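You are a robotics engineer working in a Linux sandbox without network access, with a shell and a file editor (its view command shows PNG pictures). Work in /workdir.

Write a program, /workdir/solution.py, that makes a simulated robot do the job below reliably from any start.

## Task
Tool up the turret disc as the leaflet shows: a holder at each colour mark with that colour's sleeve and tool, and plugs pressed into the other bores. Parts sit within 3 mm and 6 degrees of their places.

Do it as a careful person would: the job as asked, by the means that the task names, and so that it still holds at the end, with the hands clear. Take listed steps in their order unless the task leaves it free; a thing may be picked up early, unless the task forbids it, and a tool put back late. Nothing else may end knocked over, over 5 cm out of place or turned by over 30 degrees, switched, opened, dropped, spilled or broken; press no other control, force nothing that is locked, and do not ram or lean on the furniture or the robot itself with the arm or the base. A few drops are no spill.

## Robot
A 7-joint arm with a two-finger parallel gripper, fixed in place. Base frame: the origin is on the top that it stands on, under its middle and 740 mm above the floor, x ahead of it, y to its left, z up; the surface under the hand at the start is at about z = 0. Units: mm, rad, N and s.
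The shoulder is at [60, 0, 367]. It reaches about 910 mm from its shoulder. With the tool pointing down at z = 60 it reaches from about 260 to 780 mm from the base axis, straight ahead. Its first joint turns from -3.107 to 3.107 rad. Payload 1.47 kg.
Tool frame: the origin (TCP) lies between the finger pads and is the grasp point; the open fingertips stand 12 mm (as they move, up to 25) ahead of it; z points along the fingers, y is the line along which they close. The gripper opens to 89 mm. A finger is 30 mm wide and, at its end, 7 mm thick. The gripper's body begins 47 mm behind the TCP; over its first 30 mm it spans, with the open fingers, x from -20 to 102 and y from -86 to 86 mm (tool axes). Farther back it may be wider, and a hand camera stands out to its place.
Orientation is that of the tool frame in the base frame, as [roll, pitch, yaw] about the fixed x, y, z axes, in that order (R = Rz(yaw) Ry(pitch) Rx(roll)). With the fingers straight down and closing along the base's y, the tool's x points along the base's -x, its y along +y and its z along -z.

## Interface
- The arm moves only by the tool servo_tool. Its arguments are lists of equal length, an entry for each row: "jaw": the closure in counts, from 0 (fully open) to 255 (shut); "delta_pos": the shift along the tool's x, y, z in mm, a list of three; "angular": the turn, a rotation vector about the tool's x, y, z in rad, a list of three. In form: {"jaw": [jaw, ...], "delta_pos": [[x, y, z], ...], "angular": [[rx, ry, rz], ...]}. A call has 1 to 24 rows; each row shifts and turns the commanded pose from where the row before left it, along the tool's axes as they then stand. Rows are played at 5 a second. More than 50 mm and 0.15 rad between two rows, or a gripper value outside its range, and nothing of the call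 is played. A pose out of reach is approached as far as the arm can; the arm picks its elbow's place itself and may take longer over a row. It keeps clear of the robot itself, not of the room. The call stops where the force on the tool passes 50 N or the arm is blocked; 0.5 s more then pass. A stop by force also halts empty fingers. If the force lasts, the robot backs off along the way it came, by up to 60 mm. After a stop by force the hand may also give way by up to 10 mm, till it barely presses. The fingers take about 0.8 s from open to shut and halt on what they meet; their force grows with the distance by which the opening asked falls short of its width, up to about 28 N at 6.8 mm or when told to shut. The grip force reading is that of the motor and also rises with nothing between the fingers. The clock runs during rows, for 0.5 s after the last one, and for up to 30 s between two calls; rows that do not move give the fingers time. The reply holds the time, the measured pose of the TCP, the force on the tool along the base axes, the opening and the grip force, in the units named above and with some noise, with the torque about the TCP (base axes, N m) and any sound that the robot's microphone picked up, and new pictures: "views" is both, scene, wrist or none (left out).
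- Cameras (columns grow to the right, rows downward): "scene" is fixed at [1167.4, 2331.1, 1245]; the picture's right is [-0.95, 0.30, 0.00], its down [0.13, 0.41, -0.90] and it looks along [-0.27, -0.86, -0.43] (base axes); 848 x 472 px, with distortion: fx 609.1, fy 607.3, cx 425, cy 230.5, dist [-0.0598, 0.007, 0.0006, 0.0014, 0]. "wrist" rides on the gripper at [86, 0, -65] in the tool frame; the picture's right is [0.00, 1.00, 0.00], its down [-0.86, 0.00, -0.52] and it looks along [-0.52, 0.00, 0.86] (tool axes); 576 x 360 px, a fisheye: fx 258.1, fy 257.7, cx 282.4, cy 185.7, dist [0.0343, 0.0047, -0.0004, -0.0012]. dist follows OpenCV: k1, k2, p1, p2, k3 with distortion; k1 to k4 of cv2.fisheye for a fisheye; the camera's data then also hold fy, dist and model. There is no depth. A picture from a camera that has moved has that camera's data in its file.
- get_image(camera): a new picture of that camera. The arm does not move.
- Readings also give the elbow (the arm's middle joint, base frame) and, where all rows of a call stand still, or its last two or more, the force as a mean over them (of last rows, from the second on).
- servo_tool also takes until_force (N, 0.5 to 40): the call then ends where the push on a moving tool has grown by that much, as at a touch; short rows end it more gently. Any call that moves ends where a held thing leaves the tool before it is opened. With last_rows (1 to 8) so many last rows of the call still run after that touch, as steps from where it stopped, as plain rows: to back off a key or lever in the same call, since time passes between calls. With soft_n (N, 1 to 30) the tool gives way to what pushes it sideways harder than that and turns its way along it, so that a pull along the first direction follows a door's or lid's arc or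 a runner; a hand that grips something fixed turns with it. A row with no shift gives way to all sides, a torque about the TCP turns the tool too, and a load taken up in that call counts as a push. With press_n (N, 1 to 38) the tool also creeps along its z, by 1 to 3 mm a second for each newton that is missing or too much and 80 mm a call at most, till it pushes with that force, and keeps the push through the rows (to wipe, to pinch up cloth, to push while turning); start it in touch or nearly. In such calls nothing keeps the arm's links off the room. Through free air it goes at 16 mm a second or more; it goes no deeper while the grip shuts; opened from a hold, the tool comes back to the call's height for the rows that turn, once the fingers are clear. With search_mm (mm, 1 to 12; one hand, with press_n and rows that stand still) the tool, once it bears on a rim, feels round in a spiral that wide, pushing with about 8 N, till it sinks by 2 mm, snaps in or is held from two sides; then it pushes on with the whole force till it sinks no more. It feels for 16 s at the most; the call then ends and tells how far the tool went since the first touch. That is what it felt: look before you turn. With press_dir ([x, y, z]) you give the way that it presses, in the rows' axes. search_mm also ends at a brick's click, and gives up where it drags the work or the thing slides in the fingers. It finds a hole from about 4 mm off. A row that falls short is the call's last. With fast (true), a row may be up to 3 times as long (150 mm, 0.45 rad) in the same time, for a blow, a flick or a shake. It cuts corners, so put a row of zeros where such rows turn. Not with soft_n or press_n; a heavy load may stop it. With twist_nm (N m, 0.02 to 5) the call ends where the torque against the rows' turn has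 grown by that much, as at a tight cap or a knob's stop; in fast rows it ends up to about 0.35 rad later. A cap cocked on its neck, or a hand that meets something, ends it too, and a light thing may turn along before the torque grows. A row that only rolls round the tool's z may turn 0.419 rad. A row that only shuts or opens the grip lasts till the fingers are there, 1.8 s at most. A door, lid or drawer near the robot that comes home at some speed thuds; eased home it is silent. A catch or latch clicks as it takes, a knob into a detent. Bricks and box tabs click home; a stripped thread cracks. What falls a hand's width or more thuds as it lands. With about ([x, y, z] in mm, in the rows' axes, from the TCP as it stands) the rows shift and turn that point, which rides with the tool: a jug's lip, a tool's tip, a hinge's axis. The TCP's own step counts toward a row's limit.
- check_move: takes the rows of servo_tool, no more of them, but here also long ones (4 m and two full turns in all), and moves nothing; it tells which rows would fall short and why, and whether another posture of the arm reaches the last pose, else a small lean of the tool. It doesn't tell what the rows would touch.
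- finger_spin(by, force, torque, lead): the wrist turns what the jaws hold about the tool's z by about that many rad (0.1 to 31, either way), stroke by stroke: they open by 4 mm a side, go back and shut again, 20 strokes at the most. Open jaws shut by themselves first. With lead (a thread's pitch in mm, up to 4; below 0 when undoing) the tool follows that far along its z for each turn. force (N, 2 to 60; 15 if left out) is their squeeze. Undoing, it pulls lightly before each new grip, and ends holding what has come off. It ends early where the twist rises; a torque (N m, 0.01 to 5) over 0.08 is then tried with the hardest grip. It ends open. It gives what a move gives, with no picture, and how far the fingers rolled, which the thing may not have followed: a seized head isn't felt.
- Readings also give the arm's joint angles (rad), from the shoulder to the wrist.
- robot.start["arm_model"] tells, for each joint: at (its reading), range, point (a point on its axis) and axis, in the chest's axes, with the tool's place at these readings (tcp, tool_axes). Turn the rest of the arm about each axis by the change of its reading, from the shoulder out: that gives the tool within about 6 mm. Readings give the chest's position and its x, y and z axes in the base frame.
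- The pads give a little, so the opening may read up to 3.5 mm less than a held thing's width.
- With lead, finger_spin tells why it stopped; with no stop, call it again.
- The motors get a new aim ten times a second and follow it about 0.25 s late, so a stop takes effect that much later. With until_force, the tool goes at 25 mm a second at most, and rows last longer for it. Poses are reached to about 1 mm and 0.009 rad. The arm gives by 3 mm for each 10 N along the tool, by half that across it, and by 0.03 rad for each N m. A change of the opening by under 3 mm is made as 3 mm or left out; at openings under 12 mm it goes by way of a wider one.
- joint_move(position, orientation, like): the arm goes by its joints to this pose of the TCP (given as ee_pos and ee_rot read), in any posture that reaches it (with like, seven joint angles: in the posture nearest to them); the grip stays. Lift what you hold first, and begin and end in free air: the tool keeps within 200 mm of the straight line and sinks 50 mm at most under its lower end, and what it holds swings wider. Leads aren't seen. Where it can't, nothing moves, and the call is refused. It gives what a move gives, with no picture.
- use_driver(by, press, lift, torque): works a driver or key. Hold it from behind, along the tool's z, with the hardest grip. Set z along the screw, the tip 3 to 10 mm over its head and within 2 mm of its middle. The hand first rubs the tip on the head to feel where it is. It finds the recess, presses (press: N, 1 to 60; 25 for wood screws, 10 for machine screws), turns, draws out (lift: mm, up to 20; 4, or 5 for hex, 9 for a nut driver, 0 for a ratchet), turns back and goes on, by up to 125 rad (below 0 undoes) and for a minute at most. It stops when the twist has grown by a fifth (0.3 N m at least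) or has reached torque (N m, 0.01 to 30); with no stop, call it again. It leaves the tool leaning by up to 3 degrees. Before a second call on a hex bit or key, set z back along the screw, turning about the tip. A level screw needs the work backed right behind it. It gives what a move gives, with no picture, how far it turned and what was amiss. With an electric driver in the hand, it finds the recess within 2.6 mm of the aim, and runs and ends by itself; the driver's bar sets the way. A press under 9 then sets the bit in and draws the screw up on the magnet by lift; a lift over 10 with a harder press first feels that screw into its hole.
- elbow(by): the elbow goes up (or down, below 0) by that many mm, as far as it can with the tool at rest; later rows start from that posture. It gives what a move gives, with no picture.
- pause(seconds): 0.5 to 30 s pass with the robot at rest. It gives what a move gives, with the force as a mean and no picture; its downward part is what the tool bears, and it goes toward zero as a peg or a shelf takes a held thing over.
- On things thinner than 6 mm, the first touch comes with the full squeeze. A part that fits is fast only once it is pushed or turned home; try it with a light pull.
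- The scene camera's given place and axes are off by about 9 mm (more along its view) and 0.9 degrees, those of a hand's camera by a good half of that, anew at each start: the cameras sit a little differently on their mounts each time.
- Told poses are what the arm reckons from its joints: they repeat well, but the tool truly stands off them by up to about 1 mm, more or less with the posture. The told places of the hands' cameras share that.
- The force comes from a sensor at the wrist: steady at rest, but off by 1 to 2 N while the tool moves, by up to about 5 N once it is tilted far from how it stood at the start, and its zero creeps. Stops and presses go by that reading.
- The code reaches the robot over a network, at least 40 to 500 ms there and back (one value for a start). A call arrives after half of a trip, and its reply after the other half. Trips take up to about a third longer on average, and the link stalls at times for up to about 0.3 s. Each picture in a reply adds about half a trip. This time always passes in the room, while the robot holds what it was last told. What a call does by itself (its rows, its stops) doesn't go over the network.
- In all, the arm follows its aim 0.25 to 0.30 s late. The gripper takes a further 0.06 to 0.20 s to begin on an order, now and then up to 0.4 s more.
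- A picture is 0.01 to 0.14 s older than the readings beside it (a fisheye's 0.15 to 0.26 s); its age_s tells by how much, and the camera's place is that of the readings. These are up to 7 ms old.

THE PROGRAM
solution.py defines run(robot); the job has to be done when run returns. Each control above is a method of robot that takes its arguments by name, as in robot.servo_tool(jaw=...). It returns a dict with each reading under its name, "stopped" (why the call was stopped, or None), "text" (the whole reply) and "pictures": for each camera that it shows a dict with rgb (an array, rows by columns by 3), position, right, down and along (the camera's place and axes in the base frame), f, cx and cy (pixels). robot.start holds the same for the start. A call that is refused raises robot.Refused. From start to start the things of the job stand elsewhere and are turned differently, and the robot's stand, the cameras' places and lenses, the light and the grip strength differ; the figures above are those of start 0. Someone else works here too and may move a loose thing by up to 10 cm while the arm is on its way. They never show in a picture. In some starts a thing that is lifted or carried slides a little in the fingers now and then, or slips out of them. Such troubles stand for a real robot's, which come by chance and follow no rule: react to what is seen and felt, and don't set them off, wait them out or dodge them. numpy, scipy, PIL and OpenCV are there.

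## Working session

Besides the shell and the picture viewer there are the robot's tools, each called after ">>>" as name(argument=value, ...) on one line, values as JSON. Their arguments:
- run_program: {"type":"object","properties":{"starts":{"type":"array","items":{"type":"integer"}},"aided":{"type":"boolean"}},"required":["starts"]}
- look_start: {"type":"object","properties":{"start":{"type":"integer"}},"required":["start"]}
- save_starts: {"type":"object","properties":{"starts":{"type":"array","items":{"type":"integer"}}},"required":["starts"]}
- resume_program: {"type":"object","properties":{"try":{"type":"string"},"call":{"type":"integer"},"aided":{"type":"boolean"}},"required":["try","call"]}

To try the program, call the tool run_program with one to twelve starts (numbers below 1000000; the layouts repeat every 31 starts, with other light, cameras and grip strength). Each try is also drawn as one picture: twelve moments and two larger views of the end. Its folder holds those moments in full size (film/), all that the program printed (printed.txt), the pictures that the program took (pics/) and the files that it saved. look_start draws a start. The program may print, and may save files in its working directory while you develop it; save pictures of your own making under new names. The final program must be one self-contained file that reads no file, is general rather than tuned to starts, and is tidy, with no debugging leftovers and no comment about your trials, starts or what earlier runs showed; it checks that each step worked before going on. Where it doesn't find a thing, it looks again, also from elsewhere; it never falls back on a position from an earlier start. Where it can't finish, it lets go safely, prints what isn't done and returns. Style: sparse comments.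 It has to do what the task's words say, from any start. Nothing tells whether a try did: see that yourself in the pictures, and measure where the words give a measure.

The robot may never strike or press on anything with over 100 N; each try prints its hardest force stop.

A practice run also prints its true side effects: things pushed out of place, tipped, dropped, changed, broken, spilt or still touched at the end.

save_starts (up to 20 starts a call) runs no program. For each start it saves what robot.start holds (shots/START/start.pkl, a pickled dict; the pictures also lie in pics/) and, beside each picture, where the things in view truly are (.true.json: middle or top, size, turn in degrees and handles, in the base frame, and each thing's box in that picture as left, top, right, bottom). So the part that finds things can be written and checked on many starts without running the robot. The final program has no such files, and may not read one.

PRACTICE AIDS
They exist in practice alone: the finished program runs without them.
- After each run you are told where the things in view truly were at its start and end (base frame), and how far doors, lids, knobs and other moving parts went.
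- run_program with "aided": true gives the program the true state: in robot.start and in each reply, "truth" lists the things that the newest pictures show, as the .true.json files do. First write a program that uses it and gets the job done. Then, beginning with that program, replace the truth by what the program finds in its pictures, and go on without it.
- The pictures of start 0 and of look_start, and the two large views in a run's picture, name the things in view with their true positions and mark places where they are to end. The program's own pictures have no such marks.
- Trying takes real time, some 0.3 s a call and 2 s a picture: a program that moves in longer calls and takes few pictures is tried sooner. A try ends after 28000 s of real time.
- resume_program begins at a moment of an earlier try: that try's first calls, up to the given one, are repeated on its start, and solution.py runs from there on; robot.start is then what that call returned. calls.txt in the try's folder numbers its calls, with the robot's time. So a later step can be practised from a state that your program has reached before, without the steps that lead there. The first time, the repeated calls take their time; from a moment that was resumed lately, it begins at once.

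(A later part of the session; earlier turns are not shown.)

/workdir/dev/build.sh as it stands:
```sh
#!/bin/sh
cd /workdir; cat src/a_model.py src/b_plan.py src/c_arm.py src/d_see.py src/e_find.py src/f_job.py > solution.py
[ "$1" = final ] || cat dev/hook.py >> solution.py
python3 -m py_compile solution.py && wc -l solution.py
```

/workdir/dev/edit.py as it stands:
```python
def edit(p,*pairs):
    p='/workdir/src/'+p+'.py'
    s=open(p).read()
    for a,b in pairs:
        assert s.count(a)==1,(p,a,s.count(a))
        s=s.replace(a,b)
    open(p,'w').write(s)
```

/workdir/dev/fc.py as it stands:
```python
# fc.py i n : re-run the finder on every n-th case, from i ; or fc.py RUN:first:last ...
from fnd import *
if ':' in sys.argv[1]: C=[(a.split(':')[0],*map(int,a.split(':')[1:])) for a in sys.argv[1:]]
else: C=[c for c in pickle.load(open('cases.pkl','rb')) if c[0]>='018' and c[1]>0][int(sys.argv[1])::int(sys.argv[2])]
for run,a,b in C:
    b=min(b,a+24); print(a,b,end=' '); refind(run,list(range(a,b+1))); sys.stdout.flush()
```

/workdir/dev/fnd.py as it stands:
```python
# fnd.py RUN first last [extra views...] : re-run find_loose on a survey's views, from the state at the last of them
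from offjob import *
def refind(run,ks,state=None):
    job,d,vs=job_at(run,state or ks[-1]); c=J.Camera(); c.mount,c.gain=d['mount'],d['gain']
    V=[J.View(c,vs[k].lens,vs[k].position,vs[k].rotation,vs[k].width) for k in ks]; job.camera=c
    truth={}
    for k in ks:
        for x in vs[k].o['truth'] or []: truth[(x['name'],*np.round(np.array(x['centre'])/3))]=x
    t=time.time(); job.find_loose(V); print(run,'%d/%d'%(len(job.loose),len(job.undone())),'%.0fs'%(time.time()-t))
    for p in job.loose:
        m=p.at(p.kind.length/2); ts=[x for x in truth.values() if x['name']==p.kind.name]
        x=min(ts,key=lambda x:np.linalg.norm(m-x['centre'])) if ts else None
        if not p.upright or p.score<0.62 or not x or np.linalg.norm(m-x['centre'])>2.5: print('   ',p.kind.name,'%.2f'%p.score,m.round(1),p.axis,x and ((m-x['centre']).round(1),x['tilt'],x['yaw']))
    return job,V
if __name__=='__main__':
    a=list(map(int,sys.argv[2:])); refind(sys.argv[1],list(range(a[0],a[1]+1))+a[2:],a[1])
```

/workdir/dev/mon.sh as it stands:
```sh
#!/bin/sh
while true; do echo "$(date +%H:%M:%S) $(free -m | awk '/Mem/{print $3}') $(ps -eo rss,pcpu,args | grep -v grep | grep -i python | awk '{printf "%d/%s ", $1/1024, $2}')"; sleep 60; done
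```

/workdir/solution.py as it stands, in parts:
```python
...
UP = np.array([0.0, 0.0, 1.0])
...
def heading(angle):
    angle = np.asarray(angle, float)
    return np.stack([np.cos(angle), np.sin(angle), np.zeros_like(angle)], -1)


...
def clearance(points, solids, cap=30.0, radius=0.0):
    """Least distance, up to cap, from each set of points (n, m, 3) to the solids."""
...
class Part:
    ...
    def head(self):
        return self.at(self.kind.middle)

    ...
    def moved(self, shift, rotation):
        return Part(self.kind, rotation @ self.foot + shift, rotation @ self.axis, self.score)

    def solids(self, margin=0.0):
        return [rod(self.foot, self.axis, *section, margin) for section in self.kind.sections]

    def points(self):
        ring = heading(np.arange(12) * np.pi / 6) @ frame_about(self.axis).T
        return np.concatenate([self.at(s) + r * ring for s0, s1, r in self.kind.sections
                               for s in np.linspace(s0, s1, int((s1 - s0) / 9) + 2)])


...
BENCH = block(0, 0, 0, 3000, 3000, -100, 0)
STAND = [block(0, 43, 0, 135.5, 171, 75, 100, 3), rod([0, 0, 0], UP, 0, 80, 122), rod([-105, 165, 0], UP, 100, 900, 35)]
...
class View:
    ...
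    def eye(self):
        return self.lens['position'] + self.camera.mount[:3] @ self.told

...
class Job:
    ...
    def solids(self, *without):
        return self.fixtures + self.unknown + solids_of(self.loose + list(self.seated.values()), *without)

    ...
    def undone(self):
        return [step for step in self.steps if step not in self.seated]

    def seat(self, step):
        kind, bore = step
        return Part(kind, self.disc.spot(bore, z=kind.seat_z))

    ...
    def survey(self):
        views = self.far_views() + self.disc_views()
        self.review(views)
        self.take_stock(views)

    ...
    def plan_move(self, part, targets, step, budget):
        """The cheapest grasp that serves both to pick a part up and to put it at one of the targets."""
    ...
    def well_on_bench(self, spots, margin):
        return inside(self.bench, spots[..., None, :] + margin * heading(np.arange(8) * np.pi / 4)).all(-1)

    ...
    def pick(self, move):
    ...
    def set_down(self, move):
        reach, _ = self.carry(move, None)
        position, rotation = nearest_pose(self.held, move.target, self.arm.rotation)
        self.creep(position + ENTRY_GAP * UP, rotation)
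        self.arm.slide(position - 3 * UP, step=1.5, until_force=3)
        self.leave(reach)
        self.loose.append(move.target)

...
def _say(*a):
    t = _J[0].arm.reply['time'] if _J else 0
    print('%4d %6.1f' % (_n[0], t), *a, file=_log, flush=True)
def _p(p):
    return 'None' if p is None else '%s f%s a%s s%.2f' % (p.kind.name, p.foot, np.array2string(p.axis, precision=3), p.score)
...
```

```bash
cd /workdir/dev; export OMP_NUM_THREADS=1; (python3 fc.py 0 2 > o1.txt 2>&1 & python3 fc.py 1 2 > o2.txt 2>&1; wait); cat o1.txt o2.txt | cut -c1-150
```

```text
69 84 018_start109 5/5 15s
    core drill 0.61 [-117.4 -313.4   61. ] [0. 0. 1.] (array([ 0.6, -0.4,  0. ]), 0, 180.0)
    twist drill 0.61 [ -62.7 -312.5   68.5] [0. 0. 1.] (array([ 0.3,  0.5, -0.5]), 0, 180.0)
    red sleeve 0.72 [ 134.6 -394.5   11.5] [ 0.25 -0.96  0.1 ] (array([-0.4, -0.5, -0.5]), 84, -169.0)
110 122 018_start114 5/5 12s
    red sleeve 0.98 [ 423.  -271.5   11.5] [-0.8   0.59  0.1 ] (array([-2. , -0.5, -0.5]), 84, -111.0)
46 58 018_start38 9/9 18s
    tool holder 0.77 [413.2 641.5  36. ] [ 0.  0. -1.] (array([ 0.2, -0.5, -0. ]), 180, -50.0)
67 82 018_start77 5/5 15s
    red sleeve 0.77 [ 101.8 -323.7   11.5] [-0.99 -0.07  0.1 ] (array([-1.2, -0.7, -0.5]), 84, 109.0)
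66 81 018_start93 5/5 16s
    red sleeve 0.80 [ 416.3 -120.6   11.5] [-0.1  -0.99  0.1 ] (array([ 0.3, -1.6, -0.5]), 84, -8.0)
42 56 019_start137 10/10 18s
    core drill 0.62 [  32.5 -312.1   61. ] [0. 0. 1.] (array([0.5, 0.9, 0. ]), 0, 180.0)
    tool holder 0.71 [ 566.  -477.8   22. ] [-0.89  0.46  0.  ] (array([-2. , -1.8,  0. ]), 90, -115.0)
90 114 020_start158 7/7 28s
    blue sleeve 0.89 [  91.3 -178.7   43.9] [-0.69 -0.12  0.72] (array([-0.7,  0.3, -0.1]), 45, -6.0)
    red sleeve 0.90 [ 200.3 -192.    11.5] [-0.99  0.03  0.1 ] (array([-0.7,  0. , -0.5]), 84, 73.0)
156 175 020_start158 4/4 27s
    core drill 0.81 [ -33.  -240.5   34. ] [ 0.99 -0.11  0.  ] (array([-1. ,  0.5,  0. ]), 90, 84.0)
86 105 020_start166 7/7 12s
    blue sleeve 0.92 [ 105.7 -205.6   11.5] [-0.96 -0.27  0.1 ] (array([-0.3,  0.4, -0.5]), 84, 91.0)
163 182 020_start166 0/0 0s
67 91 020_start171 12/12 28s
    blanking plug 1.01 [ 306.7 -324.    75.3] [-0.72  0.7  -0.04] (array([ 0.7,  1. , -0.7]), 92, -135.0)
    red sleeve 0.86 [ 117.4 -315.7   11.5] [ 0.29 -0.95  0.1 ] (array([ 0.4,  0.3, -0.5]), 84, -166.0)
43 66 020_start178 15/15 41s
    core drill 0.60 [-199.  -174.6   61. ] [0. 0. 1.] (array([-1. , -0.6,  0. ]), 0, 135.0)
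    blanking plug 0.91 [ 381.  -274.3   12. ] [ 0.  0. -1.] (array([-2. , -0.3,  0. ]), 180, -106.0)
    blanking plug 0.89 [ 237.9 -499.9   14. ] [0.84 0.54 0.  ] (array([-2.1,  0.1,  0. ]), 90, -57.0)
    red sleeve 0.78 [   4.9 -304.1   16.1] [ 0.68 -0.61  0.4 ] (array([-1.1, -0.1,  0.1]), 67, 39.0)
111 135 020_start178 13/13 38s
    blanking plug 0.92 [ 166.1 -395.9   75.2] [ 0.01 -1.   -0.02] (array([-0.9,  0.1, -0.8]), 93, 178.0)
    blanking plug 0.90 [ 380.9 -274.3   12. ] [ 0.  0. -1.] (array([-2.1, -0.3,  0. ]), 180, -106.0)
    red sleeve 0.83 [   4.3 -303.9   15.8] [ 0.7  -0.61  0.37] (array([-1.7,  0.1, -0.2]), 67, 39.0)
68 92 020_start181 10/10 33s
    tool holder 0.77 [ 209.4 -348.8   22. ] [ 0.74 -0.68  0.  ] (array([-0.6,  0.2,  0. ]), 90, -133.0)
    tool holder 0.75 [ 576.1 -429.1   22. ] [-0.51 -0.86  0.  ] (array([-0.9, -0.1,  0. ]), 90, 149.0)
32 49 020_start183 12/12 14s
    blanking plug 0.96 [253.7 539.4  38. ] [-0.83 -0.56  0.  ] (array([ 0.7, -0.6,  0. ]), 90, 125.0)
112 134 020_start183 4/4 32s
    core drill 0.78 [ 334.3 -132.3   34. ] [0.59 0.81 0.  ] (array([-0.7, -1.3,  0. ]), 89, 145.0)
100 124 020_start184 9/9 31s
    tool holder 0.75 [508.5   2.4  22. ] [-1.    0.01  0.  ] (array([-1.5,  0.4,  0. ]), 90, 89.0)
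    tool holder 0.65 [ 400.1 -287.1   22. ] [-0.34 -0.94  0.  ] (array([-0.9, -0.1,  0. ]), 90, -20.0)
159 178 020_start184 7/7 10s
    core drill 0.61 [-118.4 -312.3   61. ] [0. 0. 1.] (array([-0.4,  0.7,  0. ]), 0, 180.0)
    blue sleeve 0.92 [-170.5 -291.8   11.5] [ 0.41 -0.91  0.1 ] (array([-0.5,  1.2, -0.5]), 84, -170.0)
221 241 020_start184 4/4 69s
    core drill 0.36 [ 216.3 -417.7   76. ] [-1.    0.04  0.  ] (array([ -37.7, -161.7,   -3. ]), 90, -131.0)
181 200 020_start185 4/4 27s
    core drill 0.84 [-178.7 -382.6   10. ] [0.98 0.21 0.  ] (array([-0.7, -1.6,  0. ]), 90, 102.0)
79 103 018_start114 5/5 25s
    red sleeve 0.73 [361.  130.7  11.5] [0.57 0.82 0.1 ] (array([-2. , -0.3, -0.5]), 84, 160.0)
52 66 018_start37 8/8 18s
    core drill 0.57 [ -17.  -263.8   61. ] [0. 0. 1.] (array([ 1. , -0.8,  0. ]), 0, 180.0)
    tool holder 0.76 [ 719.6 -458.4   22. ] [-0.97 -0.24  0.  ] (array([-0.4,  4.6,  0. ]), 90, 98.0)
67 79 018_start38 8/8 15s
    tool holder 0.77 [ 425.3 -263.5   22. ] [-0.82  0.57  0.  ] (array([1.3, 0.5, 0. ]), 90, -127.0)
86 100 018_start77 5/5 13s
    red sleeve 0.98 [512.6   0.9  11.5] [-0.99 -0.02  0.1 ] (array([-0.4, -0.1, -0.5]), 84, 106.0)
68 92 019_start136 6/6 18s
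    core drill 0.59 [ -17.9 -263.4   61. ] [0. 0. 1.] (array([ 0.1, -0.4,  0. ]), 0, 180.0)
    green sleeve 0.81 [  92.1 -201.7   35.5] [-0.02  0.99  0.1 ] (array([-0.9, -0.7, -0.5]), 84, -162.0)
116 140 019_start137 8/8 23s
    tool holder 0.71 [ 565.9 -479.1   17.6] [-0.9   0.43  0.04] (array([-2.1, -3.1, -4.4]), 90, -115.0)
128 147 020_start158 5/5 16s
    red sleeve 0.89 [  59.8 -451.    11.5] [-0.    0.99  0.1 ] (array([-0.2, -0. , -0.5]), 84, -15.0)
53 72 020_start166 9/9 20s
    tool holder 0.79 [690.8 244.2  46. ] [-0.6 -0.8  0. ] (array([-0.2,  0.2,  0. ]), 90, 144.0)
129 148 020_start166 3/3 17s
    twist drill 0.98 [ 191.8 -189.6   32. ] [0.26 0.97 0.  ] (array([-0.2,  0.4,  0. ]), 90, 165.0)
41 60 020_start171 12/12 26s
    blanking plug 0.93 [ 402.2 -122.    14. ] [-1.    0.08  0.  ] (array([0.2, 0. , 0. ]), 90, -95.0)
    red sleeve 0.88 [ 117.4 -315.7   11.5] [ 0.29 -0.95  0.1 ] (array([ 0.4,  0.3, -0.5]), 84, -166.0)
22 40 020_start178 15/15 32s
    tool holder 0.82 [ 294.5 -622.1   42. ] [0. 0. 1.] (array([-2.5,  0.9,  0. ]), 0, 135.0)
    blanking plug 0.96 [ 374.4 -557.9   12. ] [0. 0. 1.] (array([-2.6,  0.1,  0. ]), 0, 114.0)
    core drill 0.62 [-198.9 -174.4   61. ] [0. 0. 1.] (array([-0.9, -0.4,  0. ]), 0, 135.0)
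    blanking plug 0.95 [ 238.1 -499.7   14. ] [0.84 0.54 0.  ] (array([-1.9,  0.3,  0. ]), 90, -57.0)
    red sleeve 0.81 [   4.8 -304.2   16.6] [ 0.68 -0.61  0.41] (array([-1.2, -0.2,  0.6]), 67, 39.0)
79 102 020_start178 13/13 37s
    tool holder 0.81 [ 294.5 -622.2   42. ] [0. 0. 1.] (array([-2.5,  0.8,  0. ]), 0, 135.0)
    blanking plug 0.92 [ 381.  -274.3   12. ] [ 0.  0. -1.] (array([-2. , -0.3,  0. ]), 180, -106.0)
    blanking plug 0.91 [ 181.5 -502.    17.6] [ 0.65 -0.73 -0.19] (array([-2.5,  0. ,  1.6]), 102, -149.0)
    red sleeve 0.81 [   4.5 -304.    16. ] [ 0.7  -0.61  0.37] (array([-1.5,  0. ,  0. ]), 67, 39.0)
40 59 020_start181 11/11 24s
    tool holder 0.75 [ 576.3 -429.2   22. ] [-0.51 -0.86  0.  ] (array([-0.7, -0.2,  0. ]), 90, 149.0)
77 101 020_start182 4/4 32s
    core drill 0.75 [  30.2 -284.9   34. ] [ 0.56 -0.83  0.  ] (array([-0.8, -0.9,  0. ]), 90, 34.0)
73 88 020_start183 8/8 17s
    tool holder 0.82 [-49.1 761.4  22. ] [0.82 0.57 0.  ] (array([ 0.9, -0.6,  0. ]), 90, -55.0)
41 65 020_start184 11/11 54s
    tool holder 0.64 [ 400.2 -287.1   22. ] [-0.35 -0.94  0.  ] (array([-0.8, -0.1,  0. ]), 90, -20.0)
130 150 020_start184 8/8 41s
    tool holder 0.63 [ 391.3 -203.5   22. ] [ 0.01 -1.    0.  ] (array([-1.7, -0.5,  0. ]), 90, 1.0)
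192 211 020_start184 5/5 10s
    blue sleeve 0.87 [510.1   1.9  11.5] [-0.99  0.03  0.1 ] (array([-0.9,  0.9, -0.5]), 84, 74.0)
62 81 020_start185 10/10 21s
    tool holder 0.79 [ 565.2 -290.8   46. ] [-0.25  0.97  0.  ] (array([ 0.2, -0.8,  0. ]), 90, 14.0)
214 233 020_start185 2/2 20s
    reamer 0.93 [ -84.9 -251.7   30. ] [0.89 0.46 0.  ] (array([ 0.1, -1.7,  0. ]), 90, 118.0)
```

```bash
cd /workdir/dev; python3 - <<'E'
from edit import edit
edit('e_find',("abs(part.head[2] - level - height - rise * kind.middle) < 3:","abs(part.head[2] - level - height - rise * kind.middle) < 3 + height / 10:"),
("bench, count + 5):","bench, count + 8):"))
E
cat > hook_lay.py <<'E'


# DEV: before a part's turn, lay it down gently somewhere odd and forget where
PATIENCE = 6
_laid = set(); _advance = Job.advance; _flip = []; _busy = [0]
_PROB = dict(plug=0.4, holder=0.12, sleeve=0.3, tool=0.6)
def _place(s, part, step, rng, head=False):
    kind = part.kind; sol = s.solids(part) + STAND
    for _ in range(3 if head else 10):
        t = rng.choice([0, 0, rng.random(), rng.random()]); xy = (part.foot * (1 - t) + t * s.seat(step).foot) * [1, 1, 0] + rng.normal(0, 55, 3) * [1, 1, 0]
        a = -UP if head else heading(rng.uniform(0, 6.28)); target = Part(kind, xy - kind.length / 2 * a, a); zs = np.arange(130, 3, -1.0)
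        hit = clearance(target.points() + zs[:, None, None] * UP, sol + [BENCH], 3) < 0
        z = zs[hit.argmax()] + 1
        if z > kind.radius + 68 or not s.well_on_bench(xy, 170): continue
        target = target.moved((z + 2 * (not head)) * UP, np.eye(3))
        m = s.plan_move(part, [target], None, 22)
        if m:
            _say('LAY', _p(target)); s.pick(m); s.set_down(m); s.loose.remove(target); s.setbacks -= 1
            s.survey(); return True
def _lay(s):
    group = s.undone()[0][0].group; rng = np.random.default_rng(int(abs(s.disc.pose[0] * 1000)) + len(s.seated) + 100 * len(_laid))
    if _flip:
        step = _flip.pop(); parts = [p for p in s.loose if p.kind == step[0] and abs(p.axis[2]) < 0.3]
        if parts and _place(s, parts[0], step, rng, True): return
    for step in s.undone():
        kind = step[0]
        if kind.group == group and step not in _laid:
            _laid.add(step)
            parts = [p for p in s.loose if p.kind == kind and p.upright]
            if parts and rng.random() < _PROB[group] and _place(s, parts[0], step, rng):
                if group in ('plug', 'sleeve') and rng.random() < 0.5: _flip.append(step)
                return
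    return _advance(s)
Job.advance = _lay
E
./build.sh; cat hook_lay.py >> ../solution.py; cp ../solution.py sol_021.py; free -m; pgrep -af mon.sh
```

```text
2008 solution.py
               total        used        free      shared  buff/cache   available
Mem:            3984         375        2914          13         939        3608
Swap:              0           0           0
3509 /bin/sh dev/mon.sh
```

>>> run_program(starts=[186,189,194,197,201,202,205,210], aided=true)

```text
start 186: the program ran to its end; ended at 3003 s after 1365 calls; force stops 0; side effects: none; picture: runs/021_start186/film.png
truly, at the start (base frame, mm): tool holder middle [658.0, 262.0, 42.0], turned -135.0 degrees; red sleeve middle [360.0, -71.0, 12.0], turned 2.0 degrees; spot drill middle [326.0, -117.0, 51.0], turned -135.0 degrees; tool holder middle [539.0, 215.0, 36.0], turned -2.0 degrees; green sleeve middle [218.0, -126.0, 25.0], turned -135.0 degrees; reamer middle [287.0, -156.0, 66.0], turned -135.0 degrees; tool holder middle [711.0, 209.0, 42.0], turned -135.0 degrees; blue sleeve middle [179.0, -165.0, 25.0], turned -135.0 degrees; twist drill middle [248.0, -195.0, 69.0], turned -135.0 degrees; tool holder middle [620.0, 93.0, 36.0], turned 85.0 degrees; core drill middle [209.0, -234.0, 61.0], turned -135.0 degrees; blanking plug middle [449.0, 414.0, 12.0], turned 5.0 degrees; blanking plug middle [454.0, 339.0, 12.0], turned 51.0 degrees; blanking plug middle [563.0, 307.0, 12.0], turned -142.0 degrees; blanking plug middle [371.0, 193.0, 12.0], turned -52.0 degrees
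truly, at the end (base frame, mm): tool holder middle [384.0, 6.0, 66.0], turned 134.0 degrees; red sleeve middle [489.0, 6.0, 93.0], turned -113.0 degrees; spot drill middle [489.0, 6.0, 117.0], turned -110.0 degrees; tool holder middle [385.0, 110.0, 66.0], turned 38.0 degrees; green sleeve middle [384.0, 6.0, 93.0], turned -130.0 degrees; reamer middle [384.0, 6.0, 132.0], turned -131.0 degrees; tool holder middle [489.0, 6.0, 66.0], turned -95.0 degrees; blue sleeve middle [384.0, 110.0, 93.0], turned -30.0 degrees; twist drill middle [385.0, 110.0, 135.0], turned 51.0 degrees; tool holder middle [489.0, 111.0, 66.0], turned 34.0 degrees; core drill middle [489.0, 111.0, 127.0], turned 138.0 degrees; blanking plug middle [363.0, 58.0, 66.0], turned -30.0 degrees; blanking plug middle [437.0, -16.0, 66.0], turned 11.0 degrees; blanking plug middle [511.0, 58.0, 66.0], turned -166.0 degrees; blanking plug middle [437.0, 132.0, 66.0], turned 12.0 degrees
Trying again: the blanking plug is not where it was.
Trying again: the core drill is not in its place.
Trying again: the twist drill is not in its place.
The disc is tooled up.

start 189: the program ran to its end; ended at 3162 s after 1263 calls; force stops 0; side effects: none; picture: runs/021_start189/film.png
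truly, at the start (base frame, mm): tool holder middle [791.0, -237.0, 36.0], turned 1.0 degrees; red sleeve middle [201.0, -192.0, 12.0], turned 73.0 degrees; spot drill middle [147.0, -263.0, 51.0], turned 180.0 degrees; tool holder middle [570.0, -231.0, 42.0], turned 180.0 degrees; green sleeve middle [65.0, -193.0, 25.0], turned 180.0 degrees; reamer middle [92.0, -263.0, 66.0], turned 180.0 degrees; tool holder middle [740.0, -339.0, 36.0], turned -142.0 degrees; blue sleeve middle [10.0, -193.0, 25.0], turned 180.0 degrees; twist drill middle [37.0, -263.0, 69.0], turned 180.0 degrees; tool holder middle [570.0, -306.0, 42.0], turned 180.0 degrees; core drill middle [-18.0, -263.0, 61.0], turned 180.0 degrees; blanking plug middle [773.0, -33.0, 12.0], turned 143.0 degrees; blanking plug middle [657.0, -75.0, 12.0], turned 171.0 degrees; blanking plug middle [455.0, -75.0, 12.0], turned -20.0 degrees; blanking plug middle [406.0, -82.0, 12.0], turned -81.0 degrees; leaflet middle [409.0, -499.0, 133.0], turned -176.0 degrees
truly, at the end (base frame, mm): tool holder middle [350.0, -144.0, 66.0], turned -6.0 degrees; red sleeve middle [350.0, -292.0, 93.0], turned -158.0 degrees; spot drill middle [217.0, -228.0, 5.0], turned 3.0 degrees; tool holder middle [350.0, -292.0, 66.0], turned -136.0 degrees; green sleeve middle [276.0, -218.0, 93.0], turned -94.0 degrees; reamer middle [276.0, -218.0, 132.0], turned -141.0 degrees; tool holder middle [424.0, -218.0, 66.0], turned 138.0 degrees; blue sleeve middle [349.0, -144.0, 93.0], turned -155.0 degrees; twist drill middle [349.0, -144.0, 135.0], turned 80.0 degrees; tool holder middle [276.0, -218.0, 66.0], turned 125.0 degrees; core drill middle [424.0, -219.0, 127.0], turned -3.0 degrees; blanking plug middle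 [402.0, -166.0, 66.0], turned 122.0 degrees; blanking plug middle [298.0, -270.0, 66.0], turned 126.0 degrees; blanking plug middle [402.0, -270.0, 66.0], turned -27.0 degrees; blanking plug middle [298.0, -166.0, 66.0], turned -171.0 degrees; leaflet middle [409.0, -499.0, 133.0], turned -176.0 degrees
Trying again: the blanking plug is not where it was.
Trying again: the tool holder is not where it was.
Trying again: the twist drill is not in its place.
Trying again: the spot drill cannot be reached where it is.
Trying again: the spot drill cannot be reached where it is.
Trying again: the spot drill cannot be reached where it is.
Trying again: the spot drill cannot be reached where it is.
Trying again: the spot drill cannot be reached where it is.
Trying again: the spot drill cannot be reached where it is.
Stopped: the spot drill could not be fitted.
Not done: spot drill in bore 1

start 194: the program ran to its end; ended at 2537 s after 1068 calls; force stops 0; side effects: none; picture: runs/021_start194/film.png
truly, at the start (base frame, mm): tool holder middle [551.0, -212.0, 36.0], turned -158.0 degrees; red sleeve middle [100.0, -257.0, 19.0], turned 35.0 degrees; spot drill middle [47.0, -313.0, 51.0], turned 180.0 degrees; tool holder middle [470.0, -281.0, 42.0], turned 180.0 degrees; green sleeve middle [-35.0, -243.0, 25.0], turned 180.0 degrees; reamer middle [-8.0, -313.0, 66.0], turned 180.0 degrees; tool holder middle [666.0, -357.0, 36.0], turned -37.0 degrees; blue sleeve middle [-90.0, -243.0, 25.0], turned 180.0 degrees; twist drill middle [-63.0, -313.0, 69.0], turned 180.0 degrees; tool holder middle [470.0, -356.0, 42.0], turned 180.0 degrees; core drill middle [-118.0, -313.0, 61.0], turned 180.0 degrees; blanking plug middle [707.0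, -260.0, 12.0], turned -160.0 degrees; blanking plug middle [626.0, -245.0, 12.0], turned 163.0 degrees; blanking plug middle [452.0, -18.0, 12.0], turned 168.0 degrees; blanking plug middle [492.0, -140.0, 12.0], turned 52.0 degrees
truly, at the end (base frame, mm): tool holder middle [176.0, -268.0, 66.0], turned 140.0 degrees; red sleeve middle [250.0, -342.0, 93.0], turned -26.0 degrees; spot drill middle [47.0, -313.0, 51.0], turned 180.0 degrees; tool holder middle [250.0, -194.0, 66.0], turned -140.0 degrees; green sleeve middle [176.0, -268.0, 93.0], turned -147.0 degrees; reamer middle [-8.0, -313.0, 66.0], turned 180.0 degrees; tool holder middle [250.0, -342.0, 66.0], turned -20.0 degrees; blue sleeve middle [154.0, -181.0, 12.0], turned 143.0 degrees; twist drill middle [-63.0, -313.0, 69.0], turned 180.0 degrees; tool holder middle [324.0, -268.0, 66.0], turned 140.0 degrees; core drill middle [-118.0, -313.0, 61.0], turned 180.0 degrees; blanking plug middle [198.0, -320.0, 66.0], turned 135.0 degrees; blanking plug middle [198.0, -216.0, 66.0], turned 113.0 degrees; blanking plug middle [302.0, -216.0, 66.0], turned 13.0 degrees; blanking plug middle [302.0, -320.0, 66.0], turned -126.0 degrees; leaflet middle [122.0, -501.0, 133.0], turned -168.0 degrees
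Trying again: the blanking plug is not where it was.
Trying again: the blanking plug is not where it was.
Trying again: the blanking plug is not in the fingers.
Trying again: the blue sleeve cannot be reached where it is.
Trying again: the blue sleeve cannot be reached where it is.
Trying again: the blue sleeve cannot be reached where it is.
Trying again: the blue sleeve cannot be reached where it is.
Trying again: the blue sleeve cannot be reached where it is.
Trying again: the blue sleeve cannot be reached where it is.
Stopped: the blue sleeve could not be fitted.
Not done: blue sleeve in bore 5, core drill in bore 7, twist drill in bore 5, reamer in bore 3, spot drill in bore 1

start 197: the program ran to its end; ended at 3523 s after 1701 calls; force stops 1, the hardest at 52 N; side effects: none; picture: runs/021_start197/film.png
truly, at the start (base frame, mm): tool holder middle [728.0, 348.0, 36.0], turned -131.0 degrees; red sleeve middle [289.0, -24.0, 19.0], turned 75.0 degrees; spot drill middle [326.0, -117.0, 51.0], turned -135.0 degrees; tool holder middle [534.0, 220.0, 36.0], turned 73.0 degrees; green sleeve middle [218.0, -126.0, 25.0], turned -135.0 degrees; reamer middle [287.0, -156.0, 66.0], turned -135.0 degrees; tool holder middle [711.0, 209.0, 42.0], turned -135.0 degrees; blue sleeve middle [179.0, -165.0, 25.0], turned -135.0 degrees; twist drill middle [248.0, -195.0, 69.0], turned -135.0 degrees; tool holder middle [654.0, 152.0, 42.0], turned -135.0 degrees; core drill middle [209.0, -234.0, 61.0], turned -135.0 degrees; blanking plug middle [506.0, 447.0, 12.0], turned -169.0 degrees; blanking plug middle [605.0, 336.0, 12.0], turned -94.0 degrees; blanking plug middle [398.0, 371.0, 12.0], turned 122.0 degrees; blanking plug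 middle [430.0, 257.0, 12.0], turned 14.0 degrees; leaflet middle [523.0, -174.0, 133.0], turned -133.0 degrees
truly, at the end (base frame, mm): tool holder middle [489.0, 6.0, 66.0], turned -129.0 degrees; red sleeve middle [289.0, -24.0, 19.0], turned 75.0 degrees; spot drill middle [326.0, -117.0, 51.0], turned -135.0 degrees; tool holder middle [470.0, 130.0, 88.0], turned 3.0 degrees; green sleeve middle [218.0, -126.0, 25.0], turned -135.0 degrees; reamer middle [287.0, -156.0, 66.0], turned -135.0 degrees; tool holder middle [385.0, 6.0, 66.0], turned 165.0 degrees; blue sleeve middle [179.0, -165.0, 25.0], turned -135.0 degrees; twist drill middle [248.0, -195.0, 69.0], turned -135.0 degrees; tool holder middle [385.0, 111.0, 66.0], turned -105.0 degrees; core drill middle [209.0, -234.0, 61.0], turned -135.0 degrees; blanking plug middle [437.0, -16.0, 66.0], turned 147.0 degrees; blanking plug middle [363.0, 58.0, 66.0], turned -79.0 degrees; blanking plug middle [437.0, 132.0, 66.0], turned 75.0 degrees; blanking plug middle [511.0, 58.0, 66.0], turned 160.0 degrees; leaflet middle [523.0, -174.0, 133.0], turned -133.0 degrees
Trying again: the blanking plug is not where it was.
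solution.py:1950: RuntimeWarning: invalid value encountered in arccos
  if ts: return ' err %s tilt %.0f/%s' % (m - ts[0]['centre'], np.degrees(np.arccos(p.axis[2])), ts[0]['tilt'])
Trying again: the hand met something on its way.
Trying again: the blanking plug is not where it was.
Trying again: the tool holder is not where it was.
Trying again: the tool holder cannot be reached where it is.
Trying again: the tool holder cannot be reached where it is.
Trying again: the tool holder cannot be reached where it is.
Trying again: the tool holder is not where it was.
Trying again: the tool holder is not where it was.
Stopped: the tool holder could not be fitted.
Not done: tool holder in bore 7, blue sleeve in bore 5, green sleeve in bore 3, red sleeve in bore 1, core drill in bore 7, twist drill in bore 5, reamer in bore 3, spot drill in bore 1

start 201: the program ran to its end; ended at 1712 s after 823 calls; force stops 0; side effects: none; picture: runs/021_start201/film.png
truly, at the start (base frame, mm): tool holder middle [550.0, -280.0, 42.0], turned 180.0 degrees; red sleeve middle [104.0, -299.0, 12.0], turned 134.0 degrees; spot drill middle [48.0, -313.0, 51.0], turned -180.0 degrees; tool holder middle [470.0, -280.0, 42.0], turned 180.0 degrees; green sleeve middle [-35.0, -243.0, 25.0], turned -180.0 degrees; reamer middle [-7.0, -313.0, 66.0], turned 180.0 degrees; tool holder middle [603.0, -373.0, 36.0], turned 34.0 degrees; blue sleeve middle [-90.0, -243.0, 25.0], turned -180.0 degrees; twist drill middle [-62.0, -313.0, 69.0], turned -180.0 degrees; tool holder middle [470.0, -355.0, 42.0], turned 180.0 degrees; core drill middle [-117.0, -313.0, 61.0], turned 180.0 degrees; blanking plug middle [732.0, -324.0, 12.0], turned 112.0 degrees; blanking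 plug middle [600.0, -125.0, 12.0], turned 24.0 degrees; blanking plug middle [425.0, -52.0, 12.0], turned -180.0 degrees; blanking plug middle [280.0, -45.0, 12.0], turned 172.0 degrees; leaflet middle [357.0, -564.0, 133.0], turned 169.0 degrees
truly, at the end (base frame, mm): tool holder middle [250.0, -194.0, 66.0], turned -110.0 degrees; red sleeve middle [250.0, -342.0, 93.0], turned 101.0 degrees; spot drill middle [250.0, -342.0, 117.0], turned -150.0 degrees; tool holder middle [176.0, -268.0, 66.0], turned 126.0 degrees; green sleeve middle [176.0, -268.0, 93.0], turned -155.0 degrees; reamer middle [176.0, -268.0, 132.0], turned -155.0 degrees; tool holder middle [250.0, -342.0, 66.0], turned 69.0 degrees; blue sleeve middle [250.0, -194.0, 93.0], turned -96.0 degrees; twist drill middle [250.0, -194.0, 135.0], turned -85.0 degrees; tool holder middle [324.0, -268.0, 66.0], turned 125.0 degrees; core drill middle [325.0, -268.0, 127.0], turned -90.0 degrees; blanking plug middle [302.0, -216.0, 66.0], turned 97.0 degrees; blanking plug middle [198.0, -320.0, 66.0], turned -26.0 degrees; blanking plug middle [302.0, -320.0, 66.0], turned 121.0 degrees; blanking plug middle [198.0, -216.0, 66.0], turned 123.0 degrees; leaflet middle [357.0, -564.0, 133.0], turned 169.0 degrees
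Trying again: the blanking plug is not where it was.
Trying again: the blanking plug is not where it was.
Trying again: the core drill sits badly in the fingers.
Trying again: the arm fell short.
The disc is tooled up.

start 202: the program ran to its end; ended at 3106 s after 1436 calls; force stops 0; side effects: none; picture: runs/021_start202/film.png
truly, at the start (base frame, mm): tool holder middle [580.0, -175.0, 36.0], turned 32.0 degrees; red sleeve middle [117.0, -316.0, 12.0], turned -166.0 degrees; spot drill middle [47.0, -313.0, 51.0], turned 180.0 degrees; tool holder middle [470.0, -281.0, 42.0], turned 180.0 degrees; green sleeve middle [-35.0, -243.0, 25.0], turned 180.0 degrees; reamer middle [-8.0, -313.0, 66.0], turned 180.0 degrees; tool holder middle [610.0, -385.0, 36.0], turned 158.0 degrees; blue sleeve middle [-90.0, -243.0, 25.0], turned 180.0 degrees; twist drill middle [-63.0, -313.0, 69.0], turned 180.0 degrees; tool holder middle [470.0, -356.0, 42.0], turned 180.0 degrees; core drill middle [-118.0, -313.0, 61.0], turned 180.0 degrees; blanking plug middle [619.0, -98.0, 12.0], turned 80.0 degrees; blanking plug middle [506.0, -170.0, 12.0], turned 11.0 degrees; blanking plug middle [357.0, -184.0, 12.0], turned 22.0 degrees; blanking plug middle [287.0, -134.0, 12.0], turned 88.0 degrees; leaflet middle [205.0, -552.0, 133.0], turned -177.0 degrees
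truly, at the end (base frame, mm): tool holder middle [324.0, -268.0, 66.0], turned -35.0 degrees; red sleeve middle [250.0, -342.0, 93.0], turned -172.0 degrees; spot drill middle [250.0, -342.0, 117.0], turned 172.0 degrees; tool holder middle [176.0, -268.0, 66.0], turned 125.0 degrees; green sleeve middle [176.0, -268.0, 93.0], turned -156.0 degrees; reamer middle [176.0, -268.0, 132.0], turned 128.0 degrees; tool holder middle [250.0, -194.0, 66.0], turned -169.0 degrees; blue sleeve middle [250.0, -194.0, 93.0], turned -97.0 degrees; twist drill middle [250.0, -194.0, 135.0], turned -139.0 degrees; tool holder middle [250.0, -342.0, 66.0], turned -136.0 degrees; core drill middle [324.0, -268.0, 127.0], turned -80.0 degrees; blanking plug middle [198.0, -216.0, 66.0], turned 25.0 degrees; blanking plug middle [302.0, -216.0, 66.0], turned 105.0 degrees; blanking plug middle [198.0, -320.0, 66.0], turned -88.0 degrees; blanking plug middle [302.0, -320.0, 66.0], turned -44.0 degrees; leaflet middle [205.0, -552.0, 133.0], turned -177.0 degrees
Trying again: the blanking plug does not go in.
Trying again: the red sleeve is not in the fingers.
Trying again: the red sleeve is not in the fingers.
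Trying again: the reamer is not in the fingers.
The disc is tooled up.

start 205: the program ran to its end; ended at 1873 s after 887 calls; force stops 0; side effects: none; picture: runs/021_start205/film.png
truly, at the start (base frame, mm): tool holder middle [550.0, -281.0, 42.0], turned 180.0 degrees; red sleeve middle [20.0, -243.0, 25.0], turned 180.0 degrees; spot drill middle [47.0, -313.0, 51.0], turned 180.0 degrees; tool holder middle [470.0, -281.0, 42.0], turned 180.0 degrees; green sleeve middle [-35.0, -243.0, 25.0], turned 180.0 degrees; reamer middle [-8.0, -313.0, 66.0], turned 180.0 degrees; tool holder middle [558.0, -453.0, 36.0], turned -10.0 degrees; blue sleeve middle [-157.0, -318.0, 19.0], turned 7.0 degrees; twist drill middle [-63.0, -313.0, 69.0], turned 180.0 degrees; tool holder middle [470.0, -356.0, 42.0], turned 180.0 degrees; core drill middle [-118.0, -313.0, 61.0], turned 180.0 degrees; blanking plug middle [684.0, -296.0, 12.0], turned -116.0 degrees; blanking plug middle [525.0, -111.0, 12.0], turned 15.0 degrees; blanking plug middle [419.0, -64.0, 12.0], turned -169.0 degrees; blanking plug middle [362.0, -86.0, 12.0], turned -66.0 degrees; leaflet middle [240.0, -549.0, 133.0], turned -178.0 degrees
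truly, at the end (base frame, mm): tool holder middle [324.0, -268.0, 66.0], turned 125.0 degrees; red sleeve middle [250.0, -343.0, 93.0], turned 99.0 degrees; spot drill middle [250.0, -343.0, 117.0], turned -150.0 degrees; tool holder middle [176.0, -268.0, 66.0], turned 125.0 degrees; green sleeve middle [176.0, -268.0, 93.0], turned -155.0 degrees; reamer middle [176.0, -267.0, 132.0], turned 161.0 degrees; tool holder middle [250.0, -194.0, 66.0], turned 25.0 degrees; blue sleeve middle [250.0, -194.0, 93.0], turned 143.0 degrees; twist drill middle [251.0, -194.0, 135.0], turned 4.0 degrees; tool holder middle [250.0, -342.0, 66.0], turned -136.0 degrees; core drill middle [324.0, -268.0, 127.0], turned -105.0 degrees; blanking plug middle [302.0, -216.0, 66.0], turned -131.0 degrees; blanking plug middle [302.0, -320.0, 66.0], turned -164.0 degrees; blanking plug middle [198.0, -320.0, 66.0], turned 135.0 degrees; blanking plug middle [198.0, -216.0, 66.0], turned -107.0 degrees; leaflet middle [240.0, -549.0, 133.0], turned -178.0 degrees
Trying again: the blanking plug is not where it was.
Trying again: the blanking plug is not where it was.
Trying again: the twist drill is not in its place.
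The disc is tooled up.

start 210: the program ran to its end; ended at 2780 s after 1465 calls; force stops 0; side effects: none; picture: runs/021_start210/film.png
truly, at the start (base frame, mm): tool holder middle [700.0, -231.0, 42.0], turned 180.0 degrees; red sleeve middle [170.0, -193.0, 25.0], turned 180.0 degrees; spot drill middle [197.0, -263.0, 51.0], turned 180.0 degrees; tool holder middle [620.0, -231.0, 42.0], turned 180.0 degrees; green sleeve middle [115.0, -193.0, 25.0], turned 180.0 degrees; reamer middle [142.0, -263.0, 66.0], turned 180.0 degrees; tool holder middle [700.0, -306.0, 42.0], turned 180.0 degrees; blue sleeve middle [60.0, -193.0, 25.0], turned 180.0 degrees; twist drill middle [87.0, -263.0, 69.0], turned 180.0 degrees; tool holder middle [620.0, -306.0, 42.0], turned 180.0 degrees; core drill middle [32.0, -263.0, 61.0], turned 180.0 degrees; blanking plug middle [723.0, -10.0, 12.0], turned 37.0 degrees; blanking plug middle [581.0, -135.0, 12.0], turned 99.0 degrees; blanking plug middle [664.0, -99.0, 12.0], turned -38.0 degrees; blanking plug middle [524.0, -128.0, 12.0], turned 18.0 degrees; leaflet middle [334.0, -443.0, 133.0], turned -166.0 degrees
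truly, at the end (base frame, mm): tool holder middle [400.0, -292.0, 66.0], turned -145.0 degrees; red sleeve middle [399.0, -292.0, 93.0], turned -152.0 degrees; spot drill middle [399.0, -292.0, 117.0], turned 122.0 degrees; tool holder middle [474.0, -218.0, 66.0], turned 169.0 degrees; green sleeve middle [326.0, -218.0, 93.0], turned 72.0 degrees; reamer middle [326.0, -218.0, 132.0], turned 10.0 degrees; tool holder middle [400.0, -144.0, 66.0], turned -170.0 degrees; blue sleeve middle [400.0, -144.0, 93.0], turned -75.0 degrees; twist drill middle [400.0, -144.0, 135.0], turned -84.0 degrees; tool holder middle [326.0, -218.0, 66.0], turned 124.0 degrees; core drill middle [473.0, -218.0, 127.0], turned 170.0 degrees; blanking plug middle [452.0, -270.0, 66.0], turned 2.0 degrees; blanking plug middle [348.0, -270.0, 66.0], turned 80.0 degrees; blanking plug middle [452.0, -166.0, 66.0], turned -53.0 degrees; blanking plug middle [348.0, -166.0, 66.0], turned -33.0 degrees; leaflet middle [334.0, -443.0, 133.0], turned -166.0 degrees
Trying again: the tool holder is not where it was.
Trying again: the tool holder is not where it was.
Trying again: the arm fell short.
Trying again: the tool holder is not where it was.
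Trying again: the tool holder is not where it was.
Trying again: the core drill is not in the fingers.
Trying again: the arm fell short.
Trying again: the arm fell short.
The disc is tooled up.
```

```bash
cd /workdir; ls; ls runs | tail -30; wc -l src/*; cat dev/build.sh
```

```text
__pycache__
dev
pics
runs
shots
solution.py
src
start0
018_start38
018_start39
018_start77
018_start93
019_start133
019_start134
019_start136
019_start137
019_start138
019_start142
019_start143
019_start146
019_start148
020_start158
020_start166
020_start171
020_start178
020_start181
020_start182
020_start183
020_start184
020_start185
021_start186
021_start189
021_start194
021_start197
021_start201
021_start202
021_start205
021_start210
  380 src/a_model.py
  267 src/b_plan.py
   74 src/c_arm.py
  264 src/d_see.py
  364 src/e_find.py
  585 src/f_job.py
 1934 total
#!/bin/sh
cd /workdir; cat src/a_model.py src/b_plan.py src/c_arm.py src/d_see.py src/e_find.py src/f_job.py > solution.py
[ "$1" = final ] || cat dev/hook.py >> solution.py
python3 -m py_compile solution.py && wc -l solution.py
```

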